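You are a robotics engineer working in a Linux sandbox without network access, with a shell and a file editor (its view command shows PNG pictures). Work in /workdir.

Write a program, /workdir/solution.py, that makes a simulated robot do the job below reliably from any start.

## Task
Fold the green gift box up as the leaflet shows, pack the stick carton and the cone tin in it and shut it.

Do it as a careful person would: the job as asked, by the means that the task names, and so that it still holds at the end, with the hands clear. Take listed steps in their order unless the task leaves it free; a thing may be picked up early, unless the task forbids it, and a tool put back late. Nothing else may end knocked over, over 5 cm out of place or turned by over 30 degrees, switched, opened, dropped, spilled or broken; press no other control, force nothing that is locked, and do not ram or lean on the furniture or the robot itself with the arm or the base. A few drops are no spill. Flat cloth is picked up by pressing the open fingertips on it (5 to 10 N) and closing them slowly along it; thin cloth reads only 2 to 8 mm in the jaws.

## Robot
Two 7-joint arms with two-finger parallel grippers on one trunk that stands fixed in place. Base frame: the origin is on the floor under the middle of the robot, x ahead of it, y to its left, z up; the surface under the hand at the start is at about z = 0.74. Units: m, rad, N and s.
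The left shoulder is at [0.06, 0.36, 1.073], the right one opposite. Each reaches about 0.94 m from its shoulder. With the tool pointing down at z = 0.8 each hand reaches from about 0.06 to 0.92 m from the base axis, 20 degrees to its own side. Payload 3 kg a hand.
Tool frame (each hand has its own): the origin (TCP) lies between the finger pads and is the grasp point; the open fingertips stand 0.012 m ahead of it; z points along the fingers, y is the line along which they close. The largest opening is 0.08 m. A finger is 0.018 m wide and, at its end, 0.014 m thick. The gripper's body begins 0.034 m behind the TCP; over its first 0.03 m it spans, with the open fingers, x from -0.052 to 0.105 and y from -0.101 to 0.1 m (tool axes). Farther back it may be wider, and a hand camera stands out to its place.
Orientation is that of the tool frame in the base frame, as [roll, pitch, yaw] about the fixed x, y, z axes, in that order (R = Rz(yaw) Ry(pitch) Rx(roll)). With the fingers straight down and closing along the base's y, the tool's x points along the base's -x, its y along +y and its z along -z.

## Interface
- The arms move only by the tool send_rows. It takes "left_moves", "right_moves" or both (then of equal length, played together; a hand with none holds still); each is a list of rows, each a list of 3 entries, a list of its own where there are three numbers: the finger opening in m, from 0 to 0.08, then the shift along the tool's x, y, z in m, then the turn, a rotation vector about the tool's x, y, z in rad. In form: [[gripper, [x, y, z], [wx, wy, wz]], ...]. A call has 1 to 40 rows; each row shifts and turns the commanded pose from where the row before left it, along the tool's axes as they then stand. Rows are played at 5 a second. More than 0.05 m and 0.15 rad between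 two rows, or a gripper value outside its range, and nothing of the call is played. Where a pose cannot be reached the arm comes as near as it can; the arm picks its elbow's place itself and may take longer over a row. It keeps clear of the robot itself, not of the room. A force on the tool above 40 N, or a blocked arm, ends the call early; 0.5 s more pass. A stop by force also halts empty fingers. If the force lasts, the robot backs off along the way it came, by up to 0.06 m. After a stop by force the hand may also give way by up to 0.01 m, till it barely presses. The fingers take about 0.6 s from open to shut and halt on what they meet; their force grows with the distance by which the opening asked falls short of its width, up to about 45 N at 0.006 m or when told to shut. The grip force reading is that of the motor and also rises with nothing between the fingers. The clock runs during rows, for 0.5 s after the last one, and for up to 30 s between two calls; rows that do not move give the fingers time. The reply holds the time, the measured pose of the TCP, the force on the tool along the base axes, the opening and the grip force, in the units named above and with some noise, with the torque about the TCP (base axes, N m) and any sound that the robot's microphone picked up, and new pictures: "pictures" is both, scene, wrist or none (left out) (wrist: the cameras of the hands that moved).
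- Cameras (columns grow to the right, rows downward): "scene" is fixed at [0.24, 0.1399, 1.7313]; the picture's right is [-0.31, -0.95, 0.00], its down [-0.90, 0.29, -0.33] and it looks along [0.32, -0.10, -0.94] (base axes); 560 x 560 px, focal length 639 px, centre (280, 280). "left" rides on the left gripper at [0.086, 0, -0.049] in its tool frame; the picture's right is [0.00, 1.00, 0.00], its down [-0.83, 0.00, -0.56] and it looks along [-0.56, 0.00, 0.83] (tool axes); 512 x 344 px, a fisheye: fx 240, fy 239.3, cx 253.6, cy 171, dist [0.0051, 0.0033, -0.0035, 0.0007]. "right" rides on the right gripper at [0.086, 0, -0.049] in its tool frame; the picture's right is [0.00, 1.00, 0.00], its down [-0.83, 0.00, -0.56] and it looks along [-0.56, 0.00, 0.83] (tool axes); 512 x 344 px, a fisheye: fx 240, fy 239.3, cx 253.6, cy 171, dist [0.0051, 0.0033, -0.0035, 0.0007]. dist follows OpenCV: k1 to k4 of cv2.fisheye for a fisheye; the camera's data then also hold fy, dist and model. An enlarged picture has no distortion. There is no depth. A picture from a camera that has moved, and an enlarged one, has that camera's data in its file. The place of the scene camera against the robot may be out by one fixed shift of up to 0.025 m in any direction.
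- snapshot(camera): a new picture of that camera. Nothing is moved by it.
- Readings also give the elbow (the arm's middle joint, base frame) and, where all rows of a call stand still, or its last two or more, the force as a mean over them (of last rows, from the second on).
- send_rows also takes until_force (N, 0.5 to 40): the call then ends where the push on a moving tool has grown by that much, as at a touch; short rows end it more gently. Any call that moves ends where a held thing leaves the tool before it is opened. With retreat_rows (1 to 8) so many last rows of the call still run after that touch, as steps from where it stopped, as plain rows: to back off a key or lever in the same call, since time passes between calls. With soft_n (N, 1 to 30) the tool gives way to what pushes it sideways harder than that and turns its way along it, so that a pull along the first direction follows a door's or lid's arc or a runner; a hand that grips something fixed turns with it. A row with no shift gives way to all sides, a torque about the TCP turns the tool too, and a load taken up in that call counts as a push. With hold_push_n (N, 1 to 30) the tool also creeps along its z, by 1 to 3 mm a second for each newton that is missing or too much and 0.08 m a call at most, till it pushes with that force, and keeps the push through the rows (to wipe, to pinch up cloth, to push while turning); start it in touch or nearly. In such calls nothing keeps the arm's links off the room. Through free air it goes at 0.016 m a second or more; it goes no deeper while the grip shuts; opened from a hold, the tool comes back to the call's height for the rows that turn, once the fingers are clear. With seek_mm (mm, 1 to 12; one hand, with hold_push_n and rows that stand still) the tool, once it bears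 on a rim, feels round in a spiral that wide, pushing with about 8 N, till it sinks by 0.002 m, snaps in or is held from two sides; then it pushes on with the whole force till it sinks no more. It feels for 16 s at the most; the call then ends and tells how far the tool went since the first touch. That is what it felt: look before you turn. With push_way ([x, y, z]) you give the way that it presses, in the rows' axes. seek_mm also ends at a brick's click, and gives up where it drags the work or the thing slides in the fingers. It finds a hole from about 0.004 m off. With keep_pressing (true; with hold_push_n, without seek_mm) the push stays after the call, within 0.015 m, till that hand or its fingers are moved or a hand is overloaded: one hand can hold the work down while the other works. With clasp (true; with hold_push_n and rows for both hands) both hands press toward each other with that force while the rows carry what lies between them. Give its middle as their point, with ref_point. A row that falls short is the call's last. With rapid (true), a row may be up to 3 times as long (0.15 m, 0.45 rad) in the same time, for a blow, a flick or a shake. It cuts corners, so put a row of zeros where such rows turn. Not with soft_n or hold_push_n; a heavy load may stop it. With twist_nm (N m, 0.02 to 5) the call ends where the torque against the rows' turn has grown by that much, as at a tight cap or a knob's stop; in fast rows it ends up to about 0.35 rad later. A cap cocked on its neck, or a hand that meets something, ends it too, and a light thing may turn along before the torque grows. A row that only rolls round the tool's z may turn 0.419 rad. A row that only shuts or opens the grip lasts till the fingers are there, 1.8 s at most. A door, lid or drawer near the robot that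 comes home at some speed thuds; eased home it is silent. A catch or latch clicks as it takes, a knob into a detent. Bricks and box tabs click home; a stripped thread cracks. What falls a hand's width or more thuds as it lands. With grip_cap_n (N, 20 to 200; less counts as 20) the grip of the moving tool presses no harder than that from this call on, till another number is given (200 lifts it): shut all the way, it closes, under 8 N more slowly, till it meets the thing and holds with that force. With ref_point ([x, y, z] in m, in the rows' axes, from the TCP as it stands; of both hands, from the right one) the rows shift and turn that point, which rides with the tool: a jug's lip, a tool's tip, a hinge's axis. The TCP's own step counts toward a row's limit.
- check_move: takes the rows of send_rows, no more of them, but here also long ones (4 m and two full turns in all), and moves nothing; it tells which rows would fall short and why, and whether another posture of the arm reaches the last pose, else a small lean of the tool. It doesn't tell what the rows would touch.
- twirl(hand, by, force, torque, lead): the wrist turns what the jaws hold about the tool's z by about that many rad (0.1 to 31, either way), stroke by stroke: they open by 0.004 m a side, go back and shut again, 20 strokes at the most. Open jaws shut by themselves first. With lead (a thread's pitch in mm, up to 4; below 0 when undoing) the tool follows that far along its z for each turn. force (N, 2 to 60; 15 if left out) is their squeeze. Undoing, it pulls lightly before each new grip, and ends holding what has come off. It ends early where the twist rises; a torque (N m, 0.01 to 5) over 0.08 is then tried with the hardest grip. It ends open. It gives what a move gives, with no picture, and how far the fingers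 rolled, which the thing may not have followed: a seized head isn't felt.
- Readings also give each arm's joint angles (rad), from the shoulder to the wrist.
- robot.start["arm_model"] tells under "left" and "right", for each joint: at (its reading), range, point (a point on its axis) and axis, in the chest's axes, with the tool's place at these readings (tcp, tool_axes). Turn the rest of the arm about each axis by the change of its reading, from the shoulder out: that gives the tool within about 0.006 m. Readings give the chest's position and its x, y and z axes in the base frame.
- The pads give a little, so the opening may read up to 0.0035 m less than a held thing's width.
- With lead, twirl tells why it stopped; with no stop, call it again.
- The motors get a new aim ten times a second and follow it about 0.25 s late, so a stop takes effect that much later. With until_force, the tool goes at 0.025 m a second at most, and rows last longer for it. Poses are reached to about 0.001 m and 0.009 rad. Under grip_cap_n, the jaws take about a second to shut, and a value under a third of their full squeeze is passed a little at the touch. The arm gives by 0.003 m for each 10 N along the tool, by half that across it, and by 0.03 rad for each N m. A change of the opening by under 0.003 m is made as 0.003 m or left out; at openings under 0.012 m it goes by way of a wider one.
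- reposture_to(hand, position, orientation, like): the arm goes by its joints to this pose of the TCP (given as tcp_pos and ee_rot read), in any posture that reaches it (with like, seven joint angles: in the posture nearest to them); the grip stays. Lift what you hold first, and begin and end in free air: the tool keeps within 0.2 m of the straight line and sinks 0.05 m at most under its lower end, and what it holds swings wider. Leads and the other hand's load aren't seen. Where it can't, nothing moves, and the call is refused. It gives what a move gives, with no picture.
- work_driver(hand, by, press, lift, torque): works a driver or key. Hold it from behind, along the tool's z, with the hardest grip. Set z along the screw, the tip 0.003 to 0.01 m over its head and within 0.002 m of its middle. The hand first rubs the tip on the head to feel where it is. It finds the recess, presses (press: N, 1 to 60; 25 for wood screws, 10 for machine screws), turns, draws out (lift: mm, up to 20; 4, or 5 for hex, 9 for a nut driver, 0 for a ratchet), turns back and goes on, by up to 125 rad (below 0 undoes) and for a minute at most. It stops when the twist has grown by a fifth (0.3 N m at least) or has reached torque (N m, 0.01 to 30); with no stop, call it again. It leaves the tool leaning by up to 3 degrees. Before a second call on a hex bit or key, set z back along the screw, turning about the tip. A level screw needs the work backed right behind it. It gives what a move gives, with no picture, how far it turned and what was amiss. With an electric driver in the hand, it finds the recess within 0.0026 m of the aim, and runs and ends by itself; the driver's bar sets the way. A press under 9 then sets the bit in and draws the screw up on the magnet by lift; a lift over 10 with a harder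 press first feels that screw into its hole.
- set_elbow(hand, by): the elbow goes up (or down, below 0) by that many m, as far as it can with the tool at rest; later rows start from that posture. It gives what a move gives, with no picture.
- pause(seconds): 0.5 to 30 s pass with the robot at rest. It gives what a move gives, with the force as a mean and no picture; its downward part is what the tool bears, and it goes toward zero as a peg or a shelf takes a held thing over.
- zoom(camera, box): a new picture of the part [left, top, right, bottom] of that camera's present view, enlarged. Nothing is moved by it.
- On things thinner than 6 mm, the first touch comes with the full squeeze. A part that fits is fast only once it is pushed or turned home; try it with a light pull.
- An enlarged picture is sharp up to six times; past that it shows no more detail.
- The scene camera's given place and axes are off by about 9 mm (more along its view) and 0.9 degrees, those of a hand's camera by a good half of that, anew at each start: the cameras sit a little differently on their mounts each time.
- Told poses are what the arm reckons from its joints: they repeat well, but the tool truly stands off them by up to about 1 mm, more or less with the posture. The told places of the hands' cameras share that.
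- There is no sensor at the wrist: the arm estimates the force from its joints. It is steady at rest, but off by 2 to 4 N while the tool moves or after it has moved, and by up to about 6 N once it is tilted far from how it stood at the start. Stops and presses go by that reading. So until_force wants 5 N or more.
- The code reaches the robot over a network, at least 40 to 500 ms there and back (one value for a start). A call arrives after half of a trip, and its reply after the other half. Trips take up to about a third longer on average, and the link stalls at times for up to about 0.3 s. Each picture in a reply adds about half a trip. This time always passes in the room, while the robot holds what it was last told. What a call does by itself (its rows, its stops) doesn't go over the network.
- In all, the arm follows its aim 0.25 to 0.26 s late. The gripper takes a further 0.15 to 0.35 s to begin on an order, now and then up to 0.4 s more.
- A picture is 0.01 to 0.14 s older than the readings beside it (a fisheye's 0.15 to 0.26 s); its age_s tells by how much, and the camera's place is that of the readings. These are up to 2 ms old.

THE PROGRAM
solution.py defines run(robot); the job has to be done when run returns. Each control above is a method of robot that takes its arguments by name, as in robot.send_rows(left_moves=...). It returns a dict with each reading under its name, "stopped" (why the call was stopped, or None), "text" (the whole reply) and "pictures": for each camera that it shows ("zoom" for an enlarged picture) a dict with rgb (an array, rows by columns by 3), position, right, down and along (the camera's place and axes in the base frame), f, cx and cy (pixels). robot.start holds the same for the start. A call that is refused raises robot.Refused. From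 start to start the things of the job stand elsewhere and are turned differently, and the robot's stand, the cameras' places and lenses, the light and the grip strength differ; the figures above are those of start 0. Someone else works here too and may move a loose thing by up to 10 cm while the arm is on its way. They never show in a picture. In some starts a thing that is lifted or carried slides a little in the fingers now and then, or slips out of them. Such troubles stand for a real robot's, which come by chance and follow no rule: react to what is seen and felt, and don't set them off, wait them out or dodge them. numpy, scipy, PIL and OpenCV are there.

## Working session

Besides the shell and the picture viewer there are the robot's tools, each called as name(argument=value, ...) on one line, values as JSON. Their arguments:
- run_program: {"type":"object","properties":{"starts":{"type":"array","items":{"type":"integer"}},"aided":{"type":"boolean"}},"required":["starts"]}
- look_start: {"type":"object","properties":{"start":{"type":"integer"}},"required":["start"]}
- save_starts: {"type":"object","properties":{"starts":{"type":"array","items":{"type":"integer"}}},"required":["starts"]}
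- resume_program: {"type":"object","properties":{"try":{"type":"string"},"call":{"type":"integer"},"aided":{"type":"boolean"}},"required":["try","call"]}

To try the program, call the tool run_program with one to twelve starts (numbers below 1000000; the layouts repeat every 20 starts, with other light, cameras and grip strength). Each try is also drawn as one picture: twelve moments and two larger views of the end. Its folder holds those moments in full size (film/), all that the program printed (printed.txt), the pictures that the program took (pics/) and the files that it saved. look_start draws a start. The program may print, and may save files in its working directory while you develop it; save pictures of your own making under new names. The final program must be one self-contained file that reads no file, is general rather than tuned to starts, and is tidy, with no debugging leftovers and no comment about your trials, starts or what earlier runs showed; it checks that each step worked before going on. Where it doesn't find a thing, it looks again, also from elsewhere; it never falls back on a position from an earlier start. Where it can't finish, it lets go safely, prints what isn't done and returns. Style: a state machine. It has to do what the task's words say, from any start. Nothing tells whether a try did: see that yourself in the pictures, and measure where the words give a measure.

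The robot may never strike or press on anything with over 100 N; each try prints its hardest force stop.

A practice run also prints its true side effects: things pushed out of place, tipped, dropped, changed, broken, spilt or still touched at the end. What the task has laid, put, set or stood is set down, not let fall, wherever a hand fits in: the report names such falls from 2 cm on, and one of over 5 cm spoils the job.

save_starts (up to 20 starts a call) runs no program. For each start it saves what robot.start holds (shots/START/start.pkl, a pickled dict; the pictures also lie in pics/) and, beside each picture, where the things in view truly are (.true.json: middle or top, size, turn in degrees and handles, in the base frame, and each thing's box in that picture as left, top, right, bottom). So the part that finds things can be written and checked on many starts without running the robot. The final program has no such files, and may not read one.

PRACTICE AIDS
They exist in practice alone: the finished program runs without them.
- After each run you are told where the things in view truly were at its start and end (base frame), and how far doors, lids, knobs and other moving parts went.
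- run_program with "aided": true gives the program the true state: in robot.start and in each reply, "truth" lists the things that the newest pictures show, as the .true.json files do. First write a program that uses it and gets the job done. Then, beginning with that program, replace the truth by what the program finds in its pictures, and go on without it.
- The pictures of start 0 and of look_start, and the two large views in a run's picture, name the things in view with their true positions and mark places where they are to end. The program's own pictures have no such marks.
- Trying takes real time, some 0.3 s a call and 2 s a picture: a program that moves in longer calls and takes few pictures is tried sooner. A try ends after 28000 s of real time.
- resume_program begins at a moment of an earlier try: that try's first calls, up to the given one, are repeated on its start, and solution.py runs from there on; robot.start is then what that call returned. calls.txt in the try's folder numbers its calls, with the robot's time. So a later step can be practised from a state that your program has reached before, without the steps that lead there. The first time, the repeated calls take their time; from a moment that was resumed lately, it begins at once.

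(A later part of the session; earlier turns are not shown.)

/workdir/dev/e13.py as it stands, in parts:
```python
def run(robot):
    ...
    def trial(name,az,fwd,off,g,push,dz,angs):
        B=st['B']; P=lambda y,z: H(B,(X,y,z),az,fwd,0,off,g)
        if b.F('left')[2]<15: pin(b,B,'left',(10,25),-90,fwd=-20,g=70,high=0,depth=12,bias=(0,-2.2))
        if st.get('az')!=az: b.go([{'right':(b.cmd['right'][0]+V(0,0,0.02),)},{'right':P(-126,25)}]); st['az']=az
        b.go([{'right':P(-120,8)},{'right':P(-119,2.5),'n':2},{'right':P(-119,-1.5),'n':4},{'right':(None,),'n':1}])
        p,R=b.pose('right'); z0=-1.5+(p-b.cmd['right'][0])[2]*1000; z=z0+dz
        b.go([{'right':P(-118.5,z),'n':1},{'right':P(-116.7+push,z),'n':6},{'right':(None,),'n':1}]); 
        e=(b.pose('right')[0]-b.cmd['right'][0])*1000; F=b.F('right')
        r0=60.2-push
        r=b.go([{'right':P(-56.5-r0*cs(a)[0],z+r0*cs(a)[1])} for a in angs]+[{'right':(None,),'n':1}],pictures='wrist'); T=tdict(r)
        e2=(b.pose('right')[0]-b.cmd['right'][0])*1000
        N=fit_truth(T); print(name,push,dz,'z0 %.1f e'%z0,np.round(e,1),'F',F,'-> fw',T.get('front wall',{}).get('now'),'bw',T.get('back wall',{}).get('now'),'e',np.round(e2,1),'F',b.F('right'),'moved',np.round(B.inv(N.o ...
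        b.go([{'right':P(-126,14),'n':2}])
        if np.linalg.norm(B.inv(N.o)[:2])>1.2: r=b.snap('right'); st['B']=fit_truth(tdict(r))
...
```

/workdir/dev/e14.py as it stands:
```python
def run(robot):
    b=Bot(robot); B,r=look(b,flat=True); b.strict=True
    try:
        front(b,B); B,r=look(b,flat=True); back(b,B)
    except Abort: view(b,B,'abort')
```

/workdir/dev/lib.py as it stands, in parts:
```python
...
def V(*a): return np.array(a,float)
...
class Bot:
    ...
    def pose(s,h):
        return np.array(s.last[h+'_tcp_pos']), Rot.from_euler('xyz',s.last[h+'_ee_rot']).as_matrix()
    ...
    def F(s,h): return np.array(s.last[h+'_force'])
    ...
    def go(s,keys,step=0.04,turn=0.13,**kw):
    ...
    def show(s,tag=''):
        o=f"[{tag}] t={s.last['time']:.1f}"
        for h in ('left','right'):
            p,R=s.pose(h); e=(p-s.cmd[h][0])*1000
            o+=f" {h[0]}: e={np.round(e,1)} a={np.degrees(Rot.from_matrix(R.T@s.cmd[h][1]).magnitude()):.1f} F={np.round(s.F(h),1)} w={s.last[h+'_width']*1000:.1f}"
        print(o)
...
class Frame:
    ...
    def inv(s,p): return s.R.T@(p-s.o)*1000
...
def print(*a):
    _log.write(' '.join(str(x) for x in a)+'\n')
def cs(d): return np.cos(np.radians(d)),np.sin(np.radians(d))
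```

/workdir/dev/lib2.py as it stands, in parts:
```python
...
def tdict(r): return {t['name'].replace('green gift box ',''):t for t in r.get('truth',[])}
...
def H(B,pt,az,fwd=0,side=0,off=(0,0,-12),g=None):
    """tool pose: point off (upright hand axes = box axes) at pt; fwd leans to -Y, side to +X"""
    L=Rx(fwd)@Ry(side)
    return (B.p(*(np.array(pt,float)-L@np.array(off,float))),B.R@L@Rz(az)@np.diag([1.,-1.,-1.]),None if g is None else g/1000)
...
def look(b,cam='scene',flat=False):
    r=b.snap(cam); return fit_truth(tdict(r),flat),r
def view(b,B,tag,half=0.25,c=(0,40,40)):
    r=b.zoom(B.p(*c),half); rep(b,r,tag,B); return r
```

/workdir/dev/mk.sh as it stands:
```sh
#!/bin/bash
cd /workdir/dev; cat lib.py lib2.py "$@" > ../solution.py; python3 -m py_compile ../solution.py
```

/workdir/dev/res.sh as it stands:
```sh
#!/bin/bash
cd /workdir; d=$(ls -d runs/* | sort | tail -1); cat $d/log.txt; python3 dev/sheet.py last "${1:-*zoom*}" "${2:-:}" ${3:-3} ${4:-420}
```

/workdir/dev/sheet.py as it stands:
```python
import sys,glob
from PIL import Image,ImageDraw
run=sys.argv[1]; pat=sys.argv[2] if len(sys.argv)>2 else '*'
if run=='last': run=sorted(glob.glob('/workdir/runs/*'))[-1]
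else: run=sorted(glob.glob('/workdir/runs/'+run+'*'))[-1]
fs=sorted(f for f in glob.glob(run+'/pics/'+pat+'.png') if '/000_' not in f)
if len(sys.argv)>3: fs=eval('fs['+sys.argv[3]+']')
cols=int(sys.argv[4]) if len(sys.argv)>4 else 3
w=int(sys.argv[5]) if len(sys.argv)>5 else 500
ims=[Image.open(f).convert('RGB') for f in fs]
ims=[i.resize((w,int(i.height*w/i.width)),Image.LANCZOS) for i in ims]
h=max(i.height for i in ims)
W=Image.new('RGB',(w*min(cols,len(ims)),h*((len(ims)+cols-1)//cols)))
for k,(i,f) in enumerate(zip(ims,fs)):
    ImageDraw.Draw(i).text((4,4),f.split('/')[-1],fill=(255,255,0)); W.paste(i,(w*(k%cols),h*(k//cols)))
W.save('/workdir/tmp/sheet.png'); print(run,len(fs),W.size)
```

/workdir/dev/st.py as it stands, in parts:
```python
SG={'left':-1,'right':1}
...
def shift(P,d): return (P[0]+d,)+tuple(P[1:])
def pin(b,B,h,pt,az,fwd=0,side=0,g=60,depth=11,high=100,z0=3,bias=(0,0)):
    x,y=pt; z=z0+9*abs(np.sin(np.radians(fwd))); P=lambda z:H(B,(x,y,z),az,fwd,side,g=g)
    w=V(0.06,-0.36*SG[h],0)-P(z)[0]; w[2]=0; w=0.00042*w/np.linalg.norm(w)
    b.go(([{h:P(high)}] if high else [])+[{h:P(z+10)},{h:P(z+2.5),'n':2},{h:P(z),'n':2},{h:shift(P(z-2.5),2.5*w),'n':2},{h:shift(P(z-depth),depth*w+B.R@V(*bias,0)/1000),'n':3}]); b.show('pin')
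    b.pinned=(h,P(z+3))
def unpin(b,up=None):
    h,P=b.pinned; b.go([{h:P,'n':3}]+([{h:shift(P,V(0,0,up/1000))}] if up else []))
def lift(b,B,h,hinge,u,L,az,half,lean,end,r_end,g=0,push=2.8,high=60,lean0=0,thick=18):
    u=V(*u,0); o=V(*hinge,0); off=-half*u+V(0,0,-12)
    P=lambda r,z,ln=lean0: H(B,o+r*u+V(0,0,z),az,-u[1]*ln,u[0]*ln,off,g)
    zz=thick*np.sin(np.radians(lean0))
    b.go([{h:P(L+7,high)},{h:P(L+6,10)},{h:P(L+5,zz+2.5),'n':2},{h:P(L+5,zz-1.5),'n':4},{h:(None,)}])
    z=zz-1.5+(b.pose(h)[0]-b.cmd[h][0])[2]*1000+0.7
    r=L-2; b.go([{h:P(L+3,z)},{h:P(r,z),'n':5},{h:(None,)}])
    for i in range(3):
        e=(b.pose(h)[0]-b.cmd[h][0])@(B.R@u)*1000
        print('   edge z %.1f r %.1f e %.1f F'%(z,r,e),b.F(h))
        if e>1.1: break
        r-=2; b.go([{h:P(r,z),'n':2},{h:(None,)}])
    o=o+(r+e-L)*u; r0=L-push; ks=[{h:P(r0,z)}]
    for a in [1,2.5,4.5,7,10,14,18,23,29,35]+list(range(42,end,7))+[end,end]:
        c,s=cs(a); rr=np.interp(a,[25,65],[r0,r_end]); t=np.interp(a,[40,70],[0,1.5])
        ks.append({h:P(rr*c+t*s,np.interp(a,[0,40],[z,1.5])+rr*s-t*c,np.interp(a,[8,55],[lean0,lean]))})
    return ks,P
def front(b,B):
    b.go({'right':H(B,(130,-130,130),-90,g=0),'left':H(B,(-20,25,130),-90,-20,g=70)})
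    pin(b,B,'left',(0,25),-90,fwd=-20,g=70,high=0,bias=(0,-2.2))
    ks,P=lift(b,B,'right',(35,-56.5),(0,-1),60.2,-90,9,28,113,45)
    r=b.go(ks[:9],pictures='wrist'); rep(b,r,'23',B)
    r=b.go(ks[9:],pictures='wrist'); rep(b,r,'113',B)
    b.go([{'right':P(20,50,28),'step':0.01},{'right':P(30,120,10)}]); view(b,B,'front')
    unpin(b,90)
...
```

resume_program(try="022_start3", call=4, aided=true)

```text
start 3: the program ran to its end; ended at 111 s after 49 calls; force stops 0; side effects: gift mailer is still touched; picture: runs/024_start3/film.png
truly, at the start (base frame, m): green gift box middle [0.414, 0.024, 0.741], turned -93.0 degrees; stick carton middle [0.451, 0.382, 0.749], turned -108.0 degrees; green gift box inside top [0.418, 0.023, 0.743], turned -93.0 degrees; cone tin middle [0.603, -0.231, 0.749], turned 101.0 degrees; green gift box right lid wing middle [0.581, -0.104, 0.741], turned to 0.0 degrees (shut 90.0, open 0.0); green gift box right back ear middle [0.493, -0.11, 0.741], turned to 0.0 degrees (shut 90.0, open 0.0); green gift box right outer wall middle [0.407, -0.115, 0.741], turned to 0.0 degrees (shut 90.0, open 0.0); green gift box right wall top middle [0.405, -0.149, 0.741], turned to 0.0 degrees (shut 90.0, open 0.0); green gift box lid middle [0.586, 0.015, 0.741], turned to -0.0 degrees (shut 90.0, open 0.0); green gift box back wall middle [0.501, 0.019, 0.741], turned to -0.0 degrees (shut 90.0, open 0.0); green gift box right inner wall middle [0.404, -0.182, 0.741], turned to 0.0 degrees (shut 90.0, open 0.0); green gift box tuck flap middle [0.668, 0.011, 0.741], turned to -0.0 degrees (shut 90.0, open 0.0); green gift box left lid wing middle [0.593, 0.134, 0.741], turned to 0.0 degrees (shut 90.0, open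 0.0); green gift box left back ear middle [0.506, 0.149, 0.741], turned to 0.0 degrees (shut 90.0, open 0.0); leaflet middle [0.818, -0.014, 0.873], turned -94.0 degrees; green gift box left inner wall middle [0.424, 0.23, 0.741], turned to 0.0 degrees (shut 90.0, open 0.0)
truly, at the end (base frame, m): green gift box middle [0.386, 0.006, 0.741], turned -90.0 degrees; stick carton middle [0.451, 0.382, 0.749], turned -108.0 degrees; green gift box inside top [0.39, 0.006, 0.743], turned -90.0 degrees; cone tin middle [0.603, -0.231, 0.749], turned 101.0 degrees; green gift box back wall middle [0.474, 0.007, 0.741], turned to 0.0 degrees (shut 90.0, open 0.0); green gift box front wall middle [0.3, 0.005, 0.741], turned to -0.0 degrees (shut 90.0, open 0.0); green gift box right front ear middle [0.302, -0.125, 0.742], turned to 0.1 degrees (shut 90.0, open 0.0); green gift box right back ear middle [0.473, -0.123, 0.742], turned to 0.0 degrees (shut 90.0, open 0.0); green gift box right outer wall middle [0.387, -0.133, 0.742], turned to 0.0 degrees (shut 90.0, open 0.0); green gift box lid middle [0.559, 0.007, 0.742], turned to -0.0 degrees (shut 90.0, open 0.0); green gift box left back ear middle [0.471, 0.137, 0.742], turned to 0.1 degrees (shut 90.0, open 0.0); green gift box left outer wall middle [0.385, 0.145, 0.742], turned to 0.0 degrees (shut 90.0, open 0.0); green gift box right wall top middle [0.388, -0.167, 0.742], turned to -0.0 degrees (shut 90.0, open 0.0); green gift box left front ear middle [0.3, 0.135, 0.742], turned to 0.0 degrees (shut 90.0, open 0.0); green gift box right lid wing middle [0.56, -0.112, 0.742], turned to 0.0 degrees (shut 90.0, open 0.0); green gift box left wall top middle [0.385, 0.179, 0.742], turned to -0.0 degrees (shut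 90.0, open 0.0)
truly, parts that move: green gift box right lid wing turns from 90 (shut) to 0 (open) degrees: 0 at the start, 0 to 0 on the way, 0 at the end; green gift box right back ear turns from 90 (shut) to 0 (open) degrees: 0 at the start, 0 to 0 on the way, 0 at the end; green gift box right outer wall turns from 90 (shut) to 0 (open) degrees: 0 at the start, 0 to 0 on the way, 0 at the end; green gift box right wall top turns from 90 (shut) to 0 (open) degrees: 0 at the start, 0 to 0 on the way, -0 at the end; green gift box lid turns from 90 (shut) to 0 (open) degrees: -0 at the start, -0 to -0 on the way, -0 at the end; green gift box back wall turns from 90 (shut) to 0 (open) degrees: -0 at the start, -0 to -0 on the way, 0 at the end; green gift box right inner wall turns from 90 (shut) to 0 (open) degrees: 0 at the start, 0 to 0 on the way, 0 at the end; green gift box tuck flap turns from 90 (shut) to 0 (open) degrees: -0 at the start, -0 to -0 on the way, -0 at the end
```

```bash
cd /workdir; cat $(ls -d runs/* | tail -1)/log.txt
```

```text
[pin] t=15.2 l: e=[ 6.6 -3.9 11.7] a=1.1 F=[ 3.3 -5.  22.5] w=69.4 r: e=[-0.6 -1.2  0.7] a=0.3 F=[0.3 0.5 0. ] w=0.0
3deg 3.5 -0.7 z0 0.5 e [-4.4 -0.4  0.8] F [-6.6  0.3  1.8] -> fw 2.1 bw 0.0 e [-4.3 -0.2 -0.1] F [-6.7  0.  -2. ] moved [-0.1 -0. ] pin [ 3.3 -4.4 22.6]
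slow 3.5 -0.7 z0 0.4 e [-4.3 -0.6  0.8] F [-9.6 -0.5  1.6] -> fw 10.9 bw 0.0 e [-4.5 -0.7 -0.6] F [-9.2  0.7 -1.8] moved [-0.1 -0. ] pin [ 3.6 -4.3 22.8]
fast 3.5 -0.7 z0 0.5 e [-4.2 -0.2  0.7] F [-9.   0.5  1.2] -> fw 9.9 bw 0.0 e [-4.5 -0.6 -0.2] F [-9.5  1.  -2. ] moved [-0.1 -0. ] pin [ 3.5 -4.1 22.9]
slow 2.5 -0.7 z0 0.4 e [-3.4  0.1  0.8] F [-5.6  1.   1.4] -> fw 9.3 bw 0.0 e [-3.7 -0.4 -0.2] F [-8.4  1.1 -1.8] moved [-0.1 -0. ] pin [ 3.3 -3.6 22.9]
fast 2.5 -0.7 z0 0.5 e [-3.2 -0.2  0.7] F [-5.4  2.1  0.3] -> fw 9.5 bw 0.0 e [-3.6 -0.8 -0.4] F [-8.   0.8 -0.8] moved [-0.5 -0. ] pin [ 3.4 -3.6 22.8]
fast 1.5 -0.7 z0 0.4 e [-2.2  0.2  0.7] F [-4.3  0.2  1.4] -> fw -0.0 bw 0.0 e [-0.7 -0.9  0.6] F [-0.5  1.3 -1.3] moved [-0.5 -0. ] pin [ 2.8 -3.6 23.5]
slow 4.5 -0.7 z0 0.5 e [-5.3 -0.2  0.8] F [-11.7   1.2   1.8] -> fw 9.0 bw 0.0 e [-5.6 -0.6 -1.5] F [-10.9   0.8  -1.6] moved [-0.3 -0. ] pin [ 4.  -3.6 22.8]
slow 4.5 1 z0 0.4 e [-4.9 -0.2  0.6] F [-12.1   1.7   0. ] -> fw 9.4 bw 0.0 e [-5.1 -0.4 -0.7] F [-10.9   1.4  -2.6] moved [-0.3 -0. ] pin [ 3.9 -3.6 23.2]
slow 3.5 1 z0 0.5 e [-3.9 -0.4  0.4] F [-8.2 -0.1  1.3] -> fw 9.2 bw 0.0 e [-4.2 -0.6 -0.6] F [-8.4  1.6 -1.8] moved [-0.3 -0. ] pin [ 3.9 -3.4 22.9]
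lean4 2.5 -0.5 z0 3.0 e [-2.9  0.   0.6] F [-6.3  0.6  0.5] -> fw -0.0 bw 0.0 e [-1.2 -0.4  0.6] F [-1.   0.5 -0.8] moved [-0.5 -0. ] pin [ 3.5 -3.  23.5]
corner 2.5 -0.7 z0 0.3 e [-2.3 -0.8  0.7] F [-4.1 -0.7  0.9] -> fw 9.7 bw 0.0 e [-2.2 -0.9 -0.8] F [-4.   1.  -3.3] moved [-0.5 -0. ] pin [ 3.1 -2.6 23.5]
```

```bash
cd /workdir/dev; python3 - <<'E'
s=open('st.py').read()
s=s.replace("push=2.8","push=4.4").replace("[2]*1000+0.7","[2]*1000-0.3").replace("depth=11,","depth=12,")
s=s.replace("{h:P(L+6,10)},{h:P(L+5,zz+2.5),'n':2},{h:P(L+5,zz-1.5),'n':4}","{h:P(L+5,10)},{h:P(L+4,zz+2.5),'n':2},{h:P(L+4,zz-1.5),'n':4}")
s=s.replace("r=L-2; b.go([{h:P(L+3,z)},{h:P(r,z),'n':5}","r=L-3; b.go([{h:P(L+3,z+0.5)},{h:P(r,z),'n':5}").replace("if e>1.1: break","if e>1.6: break")
s=s.replace("{'right':P(30,120,10)}","{'right':P(45,100,20)}")
open('st.py','w').write(s)
E
./mk.sh st.py e14.py
```

```text
(no output)
```

resume_program(try="022_start3", call=4, aided=true)

```text
start 3: the program ran to its end; ended at 26 s after 8 calls; force stops 1, the hardest at 40 N; side effects: gift mailer is still touched; picture: runs/025_start3/film.png
truly, at the start (base frame, m): green gift box middle [0.414, 0.024, 0.741], turned -93.0 degrees; stick carton middle [0.451, 0.382, 0.749], turned -108.0 degrees; green gift box inside top [0.418, 0.023, 0.743], turned -93.0 degrees; cone tin middle [0.603, -0.231, 0.749], turned 101.0 degrees; green gift box right lid wing middle [0.581, -0.104, 0.741], turned to 0.0 degrees (shut 90.0, open 0.0); green gift box right back ear middle [0.493, -0.11, 0.741], turned to 0.0 degrees (shut 90.0, open 0.0); green gift box right outer wall middle [0.407, -0.115, 0.741], turned to 0.0 degrees (shut 90.0, open 0.0); green gift box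 right wall top middle [0.405, -0.149, 0.741], turned to 0.0 degrees (shut 90.0, open 0.0); green gift box lid middle [0.586, 0.015, 0.741], turned to -0.0 degrees (shut 90.0, open 0.0); green gift box back wall middle [0.501, 0.019, 0.741], turned to -0.0 degrees (shut 90.0, open 0.0); green gift box right inner wall middle [0.404, -0.182, 0.741], turned to 0.0 degrees (shut 90.0, open 0.0); green gift box tuck flap middle [0.668, 0.011, 0.741], turned to -0.0 degrees (shut 90.0, open 0.0); green gift box left lid wing middle [0.593, 0.134, 0.741], turned to 0.0 degrees (shut 90.0, open 0.0); green gift box left back ear middle [0.506, 0.149, 0.741], turned to 0.0 degrees (shut 90.0, open 0.0); leaflet middle [0.818, -0.014, 0.873], turned -94.0 degrees; green gift box left inner wall middle [0.424, 0.23, 0.741], turned to 0.0 degrees (shut 90.0, open 0.0)
truly, at the end (base frame, m): green gift box middle [0.386, 0.006, 0.741], turned -89.0 degrees; stick carton middle [0.451, 0.382, 0.749], turned -108.0 degrees; green gift box inside top [0.39, 0.006, 0.743], turned -89.0 degrees; cone tin middle [0.603, -0.231, 0.749], turned 101.0 degrees; green gift box back wall middle [0.473, 0.007, 0.742], turned to 0.0 degrees (shut 90.0, open 0.0); green gift box front wall middle [0.299, 0.005, 0.742], turned to 0.4 degrees (shut 90.0, open 0.0); green gift box right front ear middle [0.302, -0.125, 0.742], turned to 0.1 degrees (shut 90.0, open 0.0); green gift box right back ear middle [0.473, -0.123, 0.742], turned to 0.2 degrees (shut 90.0, open 0.0); green gift box left back ear middle [0.471, 0.137, 0.742], turned to 0.1 degrees (shut 90.0, open 0.0); green gift box lid middle [0.559, 0.008, 0.742], turned to -0.0 degrees (shut 90.0, open 0.0); green gift box right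 outer wall middle [0.388, -0.133, 0.742], turned to 0.2 degrees (shut 90.0, open 0.0); green gift box left outer wall middle [0.385, 0.145, 0.742], turned to 0.0 degrees (shut 90.0, open 0.0); green gift box left front ear middle [0.299, 0.135, 0.742], turned to 0.0 degrees (shut 90.0, open 0.0); green gift box right wall top middle [0.388, -0.167, 0.742], turned to 0.0 degrees (shut 90.0, open 0.0); green gift box left wall top middle [0.384, 0.179, 0.742], turned to -0.0 degrees (shut 90.0, open 0.0); green gift box right lid wing middle [0.561, -0.112, 0.742], turned to 0.2 degrees (shut 90.0, open 0.0)
truly, parts that move: green gift box right lid wing turns from 90 (shut) to 0 (open) degrees: 0 at the start, 0 to 0.2 on the way, 0.2 at the end; green gift box right back ear turns from 90 (shut) to 0 (open) degrees: 0 at the start, 0 to 0.2 on the way, 0.2 at the end; green gift box right outer wall turns from 90 (shut) to 0 (open) degrees: 0 at the start, 0 to 0.2 on the way, 0.2 at the end; green gift box right wall top turns from 90 (shut) to 0 (open) degrees: 0 at the start, 0 to 0 on the way, 0 at the end; green gift box lid turns from 90 (shut) to 0 (open) degrees: -0 at the start, -0 to -0 on the way, -0 at the end; green gift box back wall turns from 90 (shut) to 0 (open) degrees: -0 at the start, -0 to -0 on the way, 0 at the end; green gift box right inner wall turns from 90 (shut) to 0 (open) degrees: 0 at the start, 0 to 0 on the way, 0 at the end; green gift box tuck flap turns from 90 (shut) to 0 (open) degrees: -0 at the start, -0 to -0 on the way, -0 at the end
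```

```bash
cd /workdir/dev; ./res.sh '*zoom*' : 3 420
```

```text
[pin] t=15.9 l: e=[ 7.2 -3.5 11.7] a=0.7 F=[ 2.6 -5.  24.1] w=69.4 r: e=[-0.6 -1.1  0.6] a=0.4 F=[-0.1  1.1 -0.7] w=0.0
   edge z 0.1 r 57.2 e 3.8 F [-7.4 -0.4  0.9]
NOTE stopped in row 9 (left hand): the force on the tool passed its limit at 40 N (the readings are from after the stop); the commanded pose is now the measured one
[ABORT] t=24.4 l: e=[0. 0. 0.] a=0.0 F=[ 1.3  1.7 -0.5] w=69.4 r: e=[0. 0. 0.] a=0.0 F=[ 1.6  1.4 -0.4] w=0.0
[abort] t=24.4 l: e=[0. 0. 0.] a=0.0 F=[ 1.3  1.7 -0.5] w=69.4 r: e=[0. 0. 0.] a=0.0 F=[ 1.6  1.4 -0.4] w=0.0
       | box [-0.5 -0.2] dyaw 0.4 z 0.741 tilt 0
/workdir/runs/025_start3 1 (420, 420)
```

```bash
cd /workdir/dev; cat > e15.py <<'E'
def squeeze(b,B,spec,push,angs,tag):
    # spec: hand -> (hinge, u, L, az, g)
    def P(h,r,z,ln=0):
        hinge,u,L,az,g=spec[h]; u=V(*u,0)
        return H(B,V(*hinge,0)+r*u+V(0,0,z),az,-u[1]*ln,u[0]*ln,-9*u+V(0,0,-12),g)
    K=lambda dr,z,**k:{**{h:P(h,spec[h][2]+dr,z[h] if isinstance(z,dict) else z) for h in spec},**k}
    b.go([K(12,60),K(8,10),K(8,2.5,n=2),K(8,-1.5,n=4),K(8,-1.5)])
    z={h:-1.5+(b.pose(h)[0]-b.cmd[h][0])[2]*1000+0.4 for h in spec}
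    b.go([K(3,z,n=2),K(-push,z,n=int(push+3)),K(-push,z)]); print(z); view(b,B,tag+' squeezed',half=0.3)
    for A in angs:
        b.go([{h:P(h,(spec[h][2]-push)*cs(a)[0],z[h]+(spec[h][2]-push)*cs(a)[1]) for h in spec} for a in A]); view(b,B,tag+f' {A[-1]}',half=0.3)
    b.go([K(10,25),K(12,120)])
def run(robot):
    b=Bot(robot); B,r=look(b,flat=True)
    b.go({'right':H(B,(150,-130,130),-90,g=60),'left':H(B,(-150,290,130),-90,g=60)})
    squeeze(b,B,{'right':((0,-56.5),(0,-1),60.2,-90,60),'left':((0,227.5),(0,1),54.1,-90,60)},4,[[1,2.5,4.5,7,10,14,18,18]],'Y')
    b.go([{'right':H(B,(200,-100,130),-90),'left':H(B,(-200,200,130),-90)},{'right':H(B,(246,0,100),0),'left':H(B,(-246,0,100),180)}])
    B,r=look(b,flat=True)
    squeeze(b,B,{'right':((173,0),(1,0),64.5,0,44),'left':((-173,0),(-1,0),64.5,180,44)},3.5,[[1,2.5,4.5,7,10,14,18,18],[23,29,35,42,49,49]],'X')
    view(b,B,'end',half=0.3)
E
./mk.sh st.py e15.py
```

```text
(no output)
```

resume_program(try="022_start3", call=4, aided=true)

```text
start 3: the program ran to its end; ended at 45 s after 20 calls; force stops 0; side effects: none; picture: runs/026_start3/film.png
truly, at the start (base frame, m): green gift box middle [0.414, 0.024, 0.741], turned -93.0 degrees; stick carton middle [0.451, 0.382, 0.749], turned -108.0 degrees; green gift box inside top [0.418, 0.023, 0.743], turned -93.0 degrees; cone tin middle [0.603, -0.231, 0.749], turned 101.0 degrees; green gift box right lid wing middle [0.581, -0.104, 0.741], turned to 0.0 degrees (shut 90.0, open 0.0); green gift box right back ear middle [0.493, -0.11, 0.741], turned to 0.0 degrees (shut 90.0, open 0.0); green gift box right outer wall middle [0.407, -0.115, 0.741], turned to 0.0 degrees (shut 90.0, open 0.0); green gift box right wall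 top middle [0.405, -0.149, 0.741], turned to 0.0 degrees (shut 90.0, open 0.0); green gift box lid middle [0.586, 0.015, 0.741], turned to -0.0 degrees (shut 90.0, open 0.0); green gift box back wall middle [0.501, 0.019, 0.741], turned to -0.0 degrees (shut 90.0, open 0.0); green gift box right inner wall middle [0.404, -0.182, 0.741], turned to 0.0 degrees (shut 90.0, open 0.0); green gift box tuck flap middle [0.668, 0.011, 0.741], turned to -0.0 degrees (shut 90.0, open 0.0); green gift box left lid wing middle [0.593, 0.134, 0.741], turned to 0.0 degrees (shut 90.0, open 0.0); green gift box left back ear middle [0.506, 0.149, 0.741], turned to 0.0 degrees (shut 90.0, open 0.0); leaflet middle [0.818, -0.014, 0.873], turned -94.0 degrees; green gift box left inner wall middle [0.424, 0.23, 0.741], turned to 0.0 degrees (shut 90.0, open 0.0)
truly, at the end (base frame, m): green gift box middle [0.386, 0.005, 0.742], turned -90.0 degrees; stick carton middle [0.451, 0.382, 0.749], turned -108.0 degrees; green gift box inside top [0.39, 0.005, 0.743], turned -90.0 degrees; cone tin middle [0.603, -0.231, 0.749], turned 101.0 degrees; green gift box right inner wall middle [0.386, -0.199, 0.753], turned to 20.2 degrees (shut 90.0, open 0.0); green gift box left inner wall middle [0.386, 0.209, 0.753], turned to 19.1 degrees (shut 90.0, open 0.0); green gift box right wall top middle [0.386, -0.168, 0.742], turned to 0.7 degrees (shut 90.0, open 0.0); green gift box left wall top middle [0.386, 0.178, 0.742], turned to 0.4 degrees (shut 90.0, open 0.0); green gift box right outer wall middle [0.386, -0.134, 0.742], turned to 0.5 degrees (shut 90.0, open 0.0); green gift box left outer wall middle [0.386, 0.144, 0.742], turned to 0.7 degrees (shut 90.0, open 0.0); green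 gift box right front ear middle [0.3, -0.125, 0.742], turned to 0.0 degrees (shut 90.0, open 0.0); green gift box left front ear middle [0.3, 0.135, 0.742], turned to -0.0 degrees (shut 90.0, open 0.0); green gift box right back ear middle [0.472, -0.125, 0.742], turned to 0.0 degrees (shut 90.0, open 0.0); green gift box left back ear middle [0.471, 0.135, 0.742], turned to 0.1 degrees (shut 90.0, open 0.0); green gift box right lid wing middle [0.559, -0.114, 0.742], turned to 0.2 degrees (shut 90.0, open 0.0); green gift box left lid wing middle [0.559, 0.125, 0.742], turned to 0.4 degrees (shut 90.0, open 0.0)
truly, parts that move: green gift box right lid wing turns from 90 (shut) to 0 (open) degrees: 0 at the start, 0 to 0.2 on the way, 0.2 at the end; green gift box right back ear turns from 90 (shut) to 0 (open) degrees: 0 at the start, 0 to 0 on the way, 0 at the end; green gift box right outer wall turns from 90 (shut) to 0 (open) degrees: 0 at the start, -0.1 to 0.5 on the way, 0.5 at the end; green gift box right wall top turns from 90 (shut) to 0 (open) degrees: 0 at the start, 0 to 7.8 on the way, 0.7 at the end; green gift box lid turns from 90 (shut) to 0 (open) degrees: -0 at the start, -0 to 6 on the way, 0.1 at the end; green gift box back wall turns from 90 (shut) to 0 (open) degrees: -0 at the start, -0 to 4.8 on the way, 0 at the end; green gift box right inner wall turns from 90 (shut) to 0 (open) degrees: 0 at the start, 0 to 45.3 on the way, 20.2 at the end; green gift box tuck flap turns from 90 (shut) to 0 (open) degrees: -0 at the start, -0 to 1.2 on the way, 1.1 at the end
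```

```bash
cd /workdir/dev; ./res.sh '*zoom*' : 3 420
```

```text
{'right': np.float64(0.8000000000000128), 'left': np.float64(0.6000000000000348)}
[Y squeezed] t=19.3 l: e=[4.4 1.7 0.9] a=0.4 F=[11.1 -0.3 -1.9] w=59.7 r: e=[-4.3 -0.1  0.8] a=0.5 F=[-8.8  1.2  1.4] w=60.5
       | box [-0.5  0.2] dyaw 0.0 z 0.742 tilt 0
[Y 18] t=22.8 l: e=[6.2 1.9 2. ] a=0.3 F=[11.1  1.9 -0.5] w=59.7 r: e=[-5.5 -0.1  0. ] a=0.6 F=[-11.1  -0.3   1.1] w=60.5
      bw=5 fw=2 lid=6 | box [-0.5  1. ] dyaw 0.0 z 0.746 tilt 5
{'right': np.float64(0.7000000000000238), 'left': np.float64(0.7000000000000238)}
[X squeezed] t=36.3 l: e=[-0.9  3.   1.6] a=0.7 F=[ 0.  15.4 -1.9] w=43.7 r: e=[ 0.2 -3.8  0.9] a=0.3 F=[ -0.5 -14.3   2.2] w=44.5
       | box [0.7 0.1] dyaw 0.1 z 0.742 tilt 0
[X 18] t=39.3 l: e=[-0.4  2.9  2.4] a=0.7 F=[-2.6 16.9  2.8] w=43.7 r: e=[-0.5 -3.9  1.1] a=0.2 F=[  0.  -13.6   2.6] w=44.5
      liw=10 lwt=8 riw=9 rwt=8 | box [0.3 0.1] dyaw 0.1 z 0.742 tilt 0
[X 49] t=41.9 l: e=[-0.7  1.4  3.9] a=0.5 F=[-4.  11.1  9.7] w=43.7 r: e=[-0.4 -2.8  2.3] a=0.3 F=[ -1.2 -11.5  12.9] w=44.5
      liw=44 lwt=7 riw=45 rwt=4 | box [0.  0.1] dyaw 0.1 z 0.742 tilt 0
[end] t=44.5 l: e=[-0.1 -1.2  0.7] a=0.5 F=[ 1.5 -0.7 -1.4] w=43.7 r: e=[-0.8 -0.2 -0.6] a=0.5 F=[ 1.   0.7 -1.4] w=44.5
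      liw=19 riw=20 | box [0.  0.4] dyaw -0.2 z 0.742 tilt 0
/workdir/runs/026_start3 6 (1260, 840)
```

View /workdir/tmp/sheet.png

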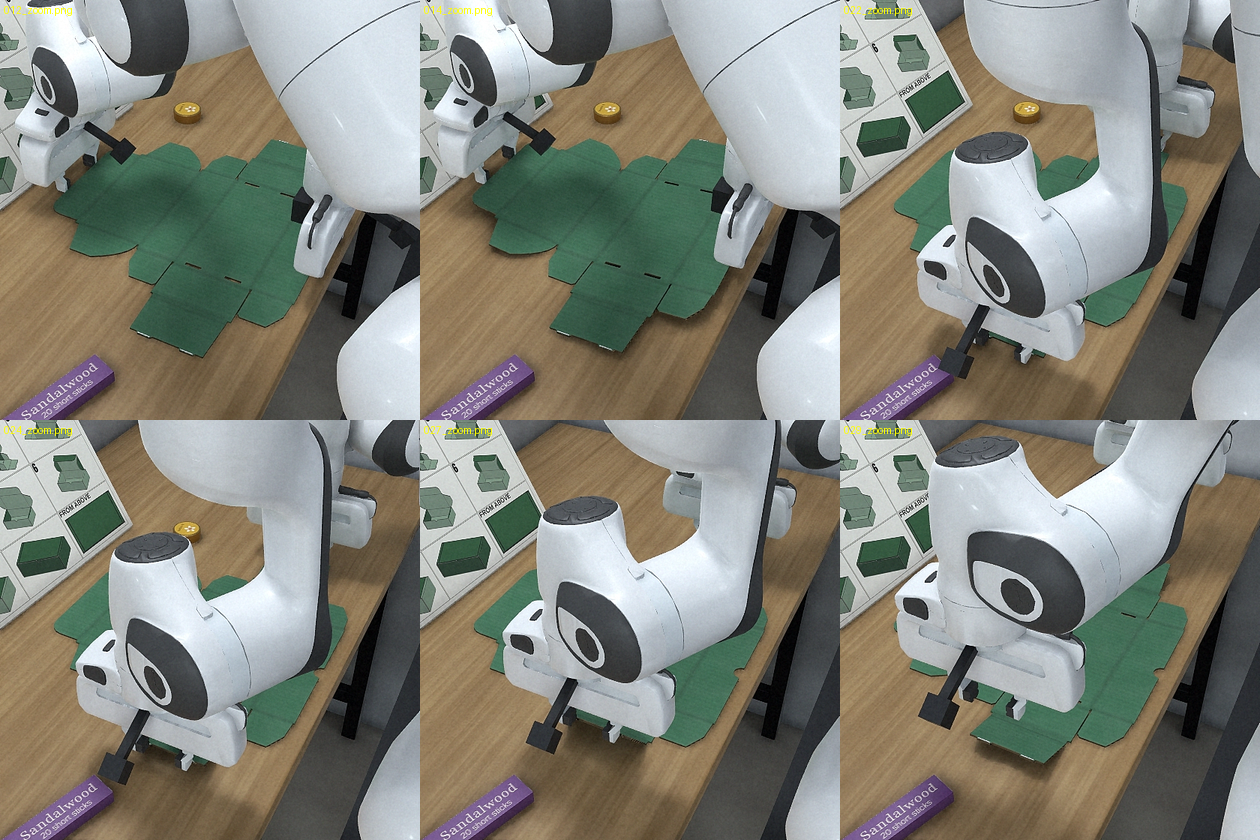

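```bash
cd /workdir/dev; cat > e15.py <<'E'
def squeeze(b,B,spec,push,angs,tag):
    def P(h,r,z,ln=0):
        hinge,u,L,az,g,top=spec[h]; u=V(*u,0)
        return H(B,V(*hinge,0)+r*u+V(0,0,z),az,-u[1]*ln,u[0]*ln,-9*u+V(0,0,-12),g)
    K=lambda dr,z,**k:{**{h:P(h,spec[h][2]+dr,z[h] if isinstance(z,dict) else z) for h in spec},**k}
    b.go([K(12,60),K(8,10),K(8,2.5,n=2),K(8,-1.5,n=4),K(8,-1.5)])
    z={h:-1.5+(b.pose(h)[0]-b.cmd[h][0])[2]*1000+0.2 for h in spec}
    b.go([K(3,z,n=2),K(-push,z,n=int(push+3)),K(-push,z)]); b.show('squeezed')
    def A(h,a):
        a=min(a,spec[h][5]); c,s=cs(a); r=spec[h][2]-np.interp(a,[0,15,60],[push,push-0.8,3]); t=1.5-z[h]
        return P(h,r*c+t*s,1.5+r*s-t*c)
    for S in angs:
        b.go([{h:A(h,a) for h in spec} for a in S+S[-1:]]); view(b,B,tag+f' {S[-1]}',half=0.3)
    b.go([{h:shift(A(h,999),V(0,0,0.008)) for h in spec},{h:shift(A(h,999),V(0,0,0.06)) for h in spec}])
def run(robot):
    b=Bot(robot); B,r=look(b,flat=True)
    b.go({'right':H(B,(150,-130,130),-90,g=60),'left':H(B,(-150,290,130),-90,g=60)})
    squeeze(b,B,{'right':((0,-56.5),(0,-1),60.2,-90,60,114),'left':((0,227.5),(0,1),54.1,-90,60,100)},4,[[1,2.5,4.5,7,10,14,18,22,26],[30,35,40],[45,50,55,60],[66,72,78,84],[90,96,102,108,114]],'Y')
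    view(b,B,'end',half=0.3)
E
./mk.sh st.py e15.py
```

```text
(no output)
```

resume_program(try="022_start3", call=4, aided=true)

```text
start 3: the program ran to its end; ended at 35 s after 17 calls; force stops 1, the hardest at 40 N; side effects: none; picture: runs/027_start3/film.png
truly, at the start (base frame, m): green gift box middle [0.414, 0.024, 0.741], turned -93.0 degrees; stick carton middle [0.451, 0.382, 0.749], turned -108.0 degrees; green gift box inside top [0.418, 0.023, 0.743], turned -93.0 degrees; cone tin middle [0.603, -0.231, 0.749], turned 101.0 degrees; green gift box right lid wing middle [0.581, -0.104, 0.741], turned to 0.0 degrees (shut 90.0, open 0.0); green gift box right back ear middle [0.493, -0.11, 0.741], turned to 0.0 degrees (shut 90.0, open 0.0); green gift box right outer wall middle [0.407, -0.115, 0.741], turned to 0.0 degrees (shut 90.0, open 0.0); green gift box right wall top middle [0.405, -0.149, 0.741], turned to 0.0 degrees (shut 90.0, open 0.0); green gift box lid middle [0.586, 0.015, 0.741], turned to -0.0 degrees (shut 90.0, open 0.0); green gift box back wall middle [0.501, 0.019, 0.741], turned to -0.0 degrees (shut 90.0, open 0.0); green gift box right inner wall middle [0.404, -0.182, 0.741], turned to 0.0 degrees (shut 90.0, open 0.0); green gift box tuck flap middle [0.668, 0.011, 0.741], turned to -0.0 degrees (shut 90.0, open 0.0); green gift box left lid wing middle [0.593, 0.134, 0.741], turned to 0.0 degrees (shut 90.0, open 0.0); green gift box left back ear middle [0.506, 0.149, 0.741], turned to 0.0 degrees (shut 90.0, open 0.0); leaflet middle [0.818, -0.014, 0.873], turned -94.0 degrees; green gift box left inner wall middle [0.424, 0.23, 0.741], turned to 0.0 degrees (shut 90.0, open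 0.0)
truly, at the end (base frame, m): green gift box middle [0.381, 0.006, 0.742], turned -89.0 degrees; stick carton middle [0.451, 0.382, 0.749], turned -108.0 degrees; green gift box inside top [0.385, 0.006, 0.743], turned -89.0 degrees; cone tin middle [0.603, -0.231, 0.749], turned 101.0 degrees; green gift box tuck flap middle [0.635, 0.009, 0.742], turned to 0.6 degrees (shut 90.0, open 0.0); green gift box front wall middle [0.295, 0.005, 0.75], turned to 17.0 degrees (shut 90.0, open 0.0); green gift box lid middle [0.553, 0.008, 0.742], turned to 0.1 degrees (shut 90.0, open 0.0); green gift box back wall middle [0.468, 0.007, 0.741], turned to 0.0 degrees (shut 90.0, open 0.0); green gift box right front ear middle [0.298, -0.124, 0.75], turned to 0.1 degrees (shut 90.0, open 0.0); green gift box right lid wing middle [0.555, -0.111, 0.742], turned to 0.1 degrees (shut 90.0, open 0.0); green gift box left front ear middle [0.295, 0.135, 0.75], turned to 0.0 degrees (shut 90.0, open 0.0); green gift box left lid wing middle [0.552, 0.128, 0.742], turned to 0.2 degrees (shut 90.0, open 0.0); green gift box right outer wall middle [0.382, -0.133, 0.742], turned to 0.1 degrees (shut 90.0, open 0.0); green gift box left outer wall middle [0.379, 0.145, 0.742], turned to 0.0 degrees (shut 90.0, open 0.0); leaflet middle [0.818, -0.014, 0.873], turned -94.0 degrees; green gift box right wall top middle [0.383, -0.166, 0.742], turned to -0.0 degrees (shut 90.0, open 0.0)
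truly, parts that move: green gift box right lid wing turns from 90 (shut) to 0 (open) degrees: 0 at the start, 0 to 0.1 on the way, 0.1 at the end; green gift box right back ear turns from 90 (shut) to 0 (open) degrees: 0 at the start, 0 to 0 on the way, 0 at the end; green gift box right outer wall turns from 90 (shut) to 0 (open) degrees: 0 at the start, 0 to 0.1 on the way, 0.1 at the end; green gift box right wall top turns from 90 (shut) to 0 (open) degrees: 0 at the start, 0 to 0 on the way, -0 at the end; green gift box lid turns from 90 (shut) to 0 (open) degrees: -0 at the start, -0 to 10.2 on the way, 0.1 at the end; green gift box back wall turns from 90 (shut) to 0 (open) degrees: -0 at the start, -0 to 8 on the way, 0 at the end; green gift box right inner wall turns from 90 (shut) to 0 (open) degrees: 0 at the start, 0 to 0 on the way, 0 at the end; green gift box tuck flap turns from 90 (shut) to 0 (open) degrees: -0 at the start, -0 to 11.4 on the way, 0.6 at the end
```

```bash
cd /workdir/dev; ./res.sh '*zoom*' : 3 420
```

```text
[squeezed] t=19.3 l: e=[4.1 2.  0.8] a=0.4 F=[ 9.4 -1.5 -0.2] w=59.7 r: e=[-4.6 -0.1  0.9] a=0.5 F=[-7.7  1.5  1.2] w=60.5
[Y 26] t=22.2 l: e=[6.3 2.4 2.7] a=0.8 F=[14.1 -1.5 -1.7] w=59.7 r: e=[-6.6 -0.2  0.8] a=0.7 F=[-14.5  -0.9  -0.2] w=60.5
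      bw=7 fw=3 lid=8 tf=3 | box [-0.3  0.6] dyaw 0.3 z 0.749 tilt 7
[Y 40] t=24.9 l: e=[10.   2.7  6.5] a=1.2 F=[23.6 -0.9  3. ] w=59.7 r: e=[-10.    0.4   1.4] a=1.0 F=[-23.9   0.4   3.8] w=60.5
      bw=8 fw=12 lid=10 tf=11 | box [-0.7  1.6] dyaw 0.3 z 0.749 tilt 8
NOTE stopped in row 3 (right hand): the force on the tool passed its limit at 40 N (the readings are from after the stop); the commanded pose is now the measured one
[Y 60] t=26.9 l: e=[0. 0. 0.] a=0.0 F=[ 0.2 -1.9 -0.2] w=59.7 r: e=[0. 0. 0.] a=0.0 F=[-0.2  2.1  0.1] w=60.5
      fw=17 | box [-0.9 -5.8] dyaw 0.5 z 0.742 tilt 0
[Y 84] t=29.3 l: e=[ 0.6  0.5 -0. ] a=0.4 F=[1.4 0.5 0.1] w=59.7 r: e=[-0.3  0.1  0.2] a=0.2 F=[-0.9  0.7 -0.7] w=60.5
      fw=17 | box [-0.9 -5.8] dyaw 0.5 z 0.742 tilt 0
[Y 114] t=31.9 l: e=[1.2 0.5 0.3] a=0.3 F=[ 1.6 -1.5 -0.4] w=59.7 r: e=[-0.2 -0.1  0.2] a=0.2 F=[ 0.7  0.9 -0.4] w=60.5
      fw=17 | box [-0.9 -5.8] dyaw 0.5 z 0.742 tilt 0
[end] t=33.9 l: e=[ 1.   0.6 -1. ] a=0.4 F=[ 0.  -1.8 -2.4] w=59.7 r: e=[ 0.  -0.6 -0. ] a=0.2 F=[ 0.7  0.6 -1.1] w=60.5
      fw=17 | box [-0.9 -5.8] dyaw 0.5 z 0.742 tilt 0
/workdir/runs/027_start3 6 (1260, 840)
```

```bash
cd /workdir/dev; python3 - <<'E'
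s=open('st.py').read()
a=s.index('def pin(');c=s.index('def unpin')
s=s[:a]+'''def pin(b,B,h,pt,az,fwd=0,side=0,g=60,depth=12,high=100,z0=3,bias=(0,0)):
    """bias: force in N that the hand puts on the work, box axes"""
    x,y=pt; z=z0+9*abs(np.sin(np.radians(fwd))); P=lambda z:H(B,(x,y,z),az,fwd,side,g=g)
    w=V(0.06,-0.36*SG[h],0)-P(z)[0]; w[2]=0; w=V(0.00050,0.00028,0)*w/np.linalg.norm(w)
    C=V(0.00042,0.00030,0); f=B.R@V(*bias,0)
    b.go(([{h:P(high)}] if high else [])+[{h:P(z+10)},{h:P(z+2.5),'n':2},{h:P(z),'n':2},{h:shift(P(z-2.5),2.5*w),'n':2},{h:shift(P(z-depth),depth*w+C*f),'n':3},{h:(None,),'n':2}]); b.show('pin')
    b.pinned=(h,P(z+3))
'''+s[c:]
open('st.py','w').write(s)
E
cat > e16.py <<'E'
def run(robot):
    b=Bot(robot); B,r=look(b,flat=True); h='right'; b.strict=True
    b.go({'right':H(B,(25,-135,80),-90,20,g=0),'left':H(B,(10,25,130),-90,-20,g=70)})
    pin(b,B,'left',(10,25),-90,fwd=-20,g=70,high=0,bias=(0,-4))
    def P(y,z,ln=22): return H(B,(25,y,z),-90,ln,0,(0,9,-12),0)
    def M(tag,keys):
        r=b.go(keys+[{h:(None,),'n':2}],pictures='wrist'); T=tdict(r); e=(b.pose(h)[0]-b.cmd[h][0])*1000
        print(tag,'fw',T['front wall']['now'],'tilt',T.get('green gift box',{}).get('tilt'),'e',np.round(e,1),'F',b.F(h),'tip',np.round(B.inv(b.pose(h)[0]+b.pose(h)[1]@V(-0.009,0,0.012)),1),'pinF',b.F('left'))
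    try:
        M('free',[{h:P(-117,9)}])
        for y,z in ((-109,11),(-104,16),(-98,21),(-91,25),(-82,28),(-72,29),(-63,27),(-57,25),(-50,24),(-45,24),(-48,24),(-51,24),(-55,24),(-60,24),(-66,24)):
            M(f'{y} {z}',[{h:P(y,z),'n':3}])
        robot.pause(seconds=10); M('later',[])
    except Abort: view(b,B,'abort')
E
./mk.sh st.py e16.py; tail -3 ../runs/027*/calls.txt
```

```text
19 32.2 s zoom
20 33.9 s send_rows
21 34.2 s zoom
```

resume_program(try="027_start3", call=20, aided=true)

```text
start 3: the program ran to its end; ended at 88 s after 21 calls; force stops 1, the hardest at 40 N; side effects: gift mailer is still touched; gift mailer front is still touched; picture: runs/028_start3/film.png
truly, at the start (base frame, m): green gift box middle [0.414, 0.024, 0.741], turned -93.0 degrees; stick carton middle [0.451, 0.382, 0.749], turned -108.0 degrees; green gift box inside top [0.418, 0.023, 0.743], turned -93.0 degrees; cone tin middle [0.603, -0.231, 0.749], turned 101.0 degrees; green gift box right lid wing middle [0.581, -0.104, 0.741], turned to 0.0 degrees (shut 90.0, open 0.0); green gift box right back ear middle [0.493, -0.11, 0.741], turned to 0.0 degrees (shut 90.0, open 0.0); green gift box right outer wall middle [0.407, -0.115, 0.741], turned to 0.0 degrees (shut 90.0, open 0.0); green gift box right wall top middle [0.405, -0.149, 0.741], turned to 0.0 degrees (shut 90.0, open 0.0); green gift box lid middle [0.586, 0.015, 0.741], turned to -0.0 degrees (shut 90.0, open 0.0); green gift box back wall middle [0.501, 0.019, 0.741], turned to -0.0 degrees (shut 90.0, open 0.0); green gift box right inner wall middle [0.404, -0.182, 0.741], turned to 0.0 degrees (shut 90.0, open 0.0); green gift box tuck flap middle [0.668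, 0.011, 0.741], turned to -0.0 degrees (shut 90.0, open 0.0); green gift box left lid wing middle [0.593, 0.134, 0.741], turned to 0.0 degrees (shut 90.0, open 0.0); green gift box left back ear middle [0.506, 0.149, 0.741], turned to 0.0 degrees (shut 90.0, open 0.0); leaflet middle [0.818, -0.014, 0.873], turned -94.0 degrees; green gift box left inner wall middle [0.424, 0.23, 0.741], turned to 0.0 degrees (shut 90.0, open 0.0)
truly, at the end (base frame, m): green gift box middle [0.384, 0.007, 0.741], turned -89.0 degrees; stick carton middle [0.451, 0.382, 0.749], turned -108.0 degrees; green gift box inside top [0.388, 0.007, 0.743], turned -89.0 degrees; cone tin middle [0.603, -0.231, 0.749], turned 101.0 degrees; green gift box front wall middle [0.316, 0.006, 0.769], turned to 67.1 degrees (shut 90.0, open 0.0); green gift box back wall middle [0.471, 0.009, 0.742], turned to 0.1 degrees (shut 90.0, open 0.0); green gift box right front ear middle [0.319, -0.124, 0.768], turned to 0.1 degrees (shut 90.0, open 0.0); green gift box right outer wall middle [0.387, -0.132, 0.741], turned to 0.0 degrees (shut 90.0, open 0.0); green gift box right back ear middle [0.472, -0.121, 0.742], turned to 0.1 degrees (shut 90.0, open 0.0); green gift box lid middle [0.556, 0.01, 0.742], turned to -0.1 degrees (shut 90.0, open 0.0); green gift box left back ear middle [0.467, 0.139, 0.742], turned to 0.4 degrees (shut 90.0, open 0.0); green gift box left outer wall middle [0.381, 0.146, 0.742], turned to 0.6 degrees (shut 90.0, open 0.0); green gift box left front ear middle [0.314, 0.136, 0.768], turned to 0.0 degrees (shut 90.0, open 0.0); green gift box right wall top middle [0.387, -0.166, 0.742], turned to -0.0 degrees (shut 90.0, open 0.0); green gift box right lid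 wing middle [0.559, -0.109, 0.742], turned to 0.1 degrees (shut 90.0, open 0.0); green gift box left wall top middle [0.381, 0.18, 0.742], turned to -0.0 degrees (shut 90.0, open 0.0)
truly, parts that move: green gift box right lid wing turns from 90 (shut) to 0 (open) degrees: 0 at the start, 0 to 0.1 on the way, 0.1 at the end; green gift box right back ear turns from 90 (shut) to 0 (open) degrees: 0 at the start, 0 to 0.1 on the way, 0.1 at the end; green gift box right outer wall turns from 90 (shut) to 0 (open) degrees: 0 at the start, 0 to 0.1 on the way, 0 at the end; green gift box right wall top turns from 90 (shut) to 0 (open) degrees: 0 at the start, 0 to 0 on the way, -0 at the end; green gift box lid turns from 90 (shut) to 0 (open) degrees: -0 at the start, -0.1 to 10.2 on the way, -0.1 at the end; green gift box back wall turns from 90 (shut) to 0 (open) degrees: -0 at the start, -0 to 8 on the way, 0.1 at the end; green gift box right inner wall turns from 90 (shut) to 0 (open) degrees: 0 at the start, 0 to 0 on the way, 0 at the end; green gift box tuck flap turns from 90 (shut) to 0 (open) degrees: -0 at the start, -0 to 11.4 on the way, 0.6 at the end
```

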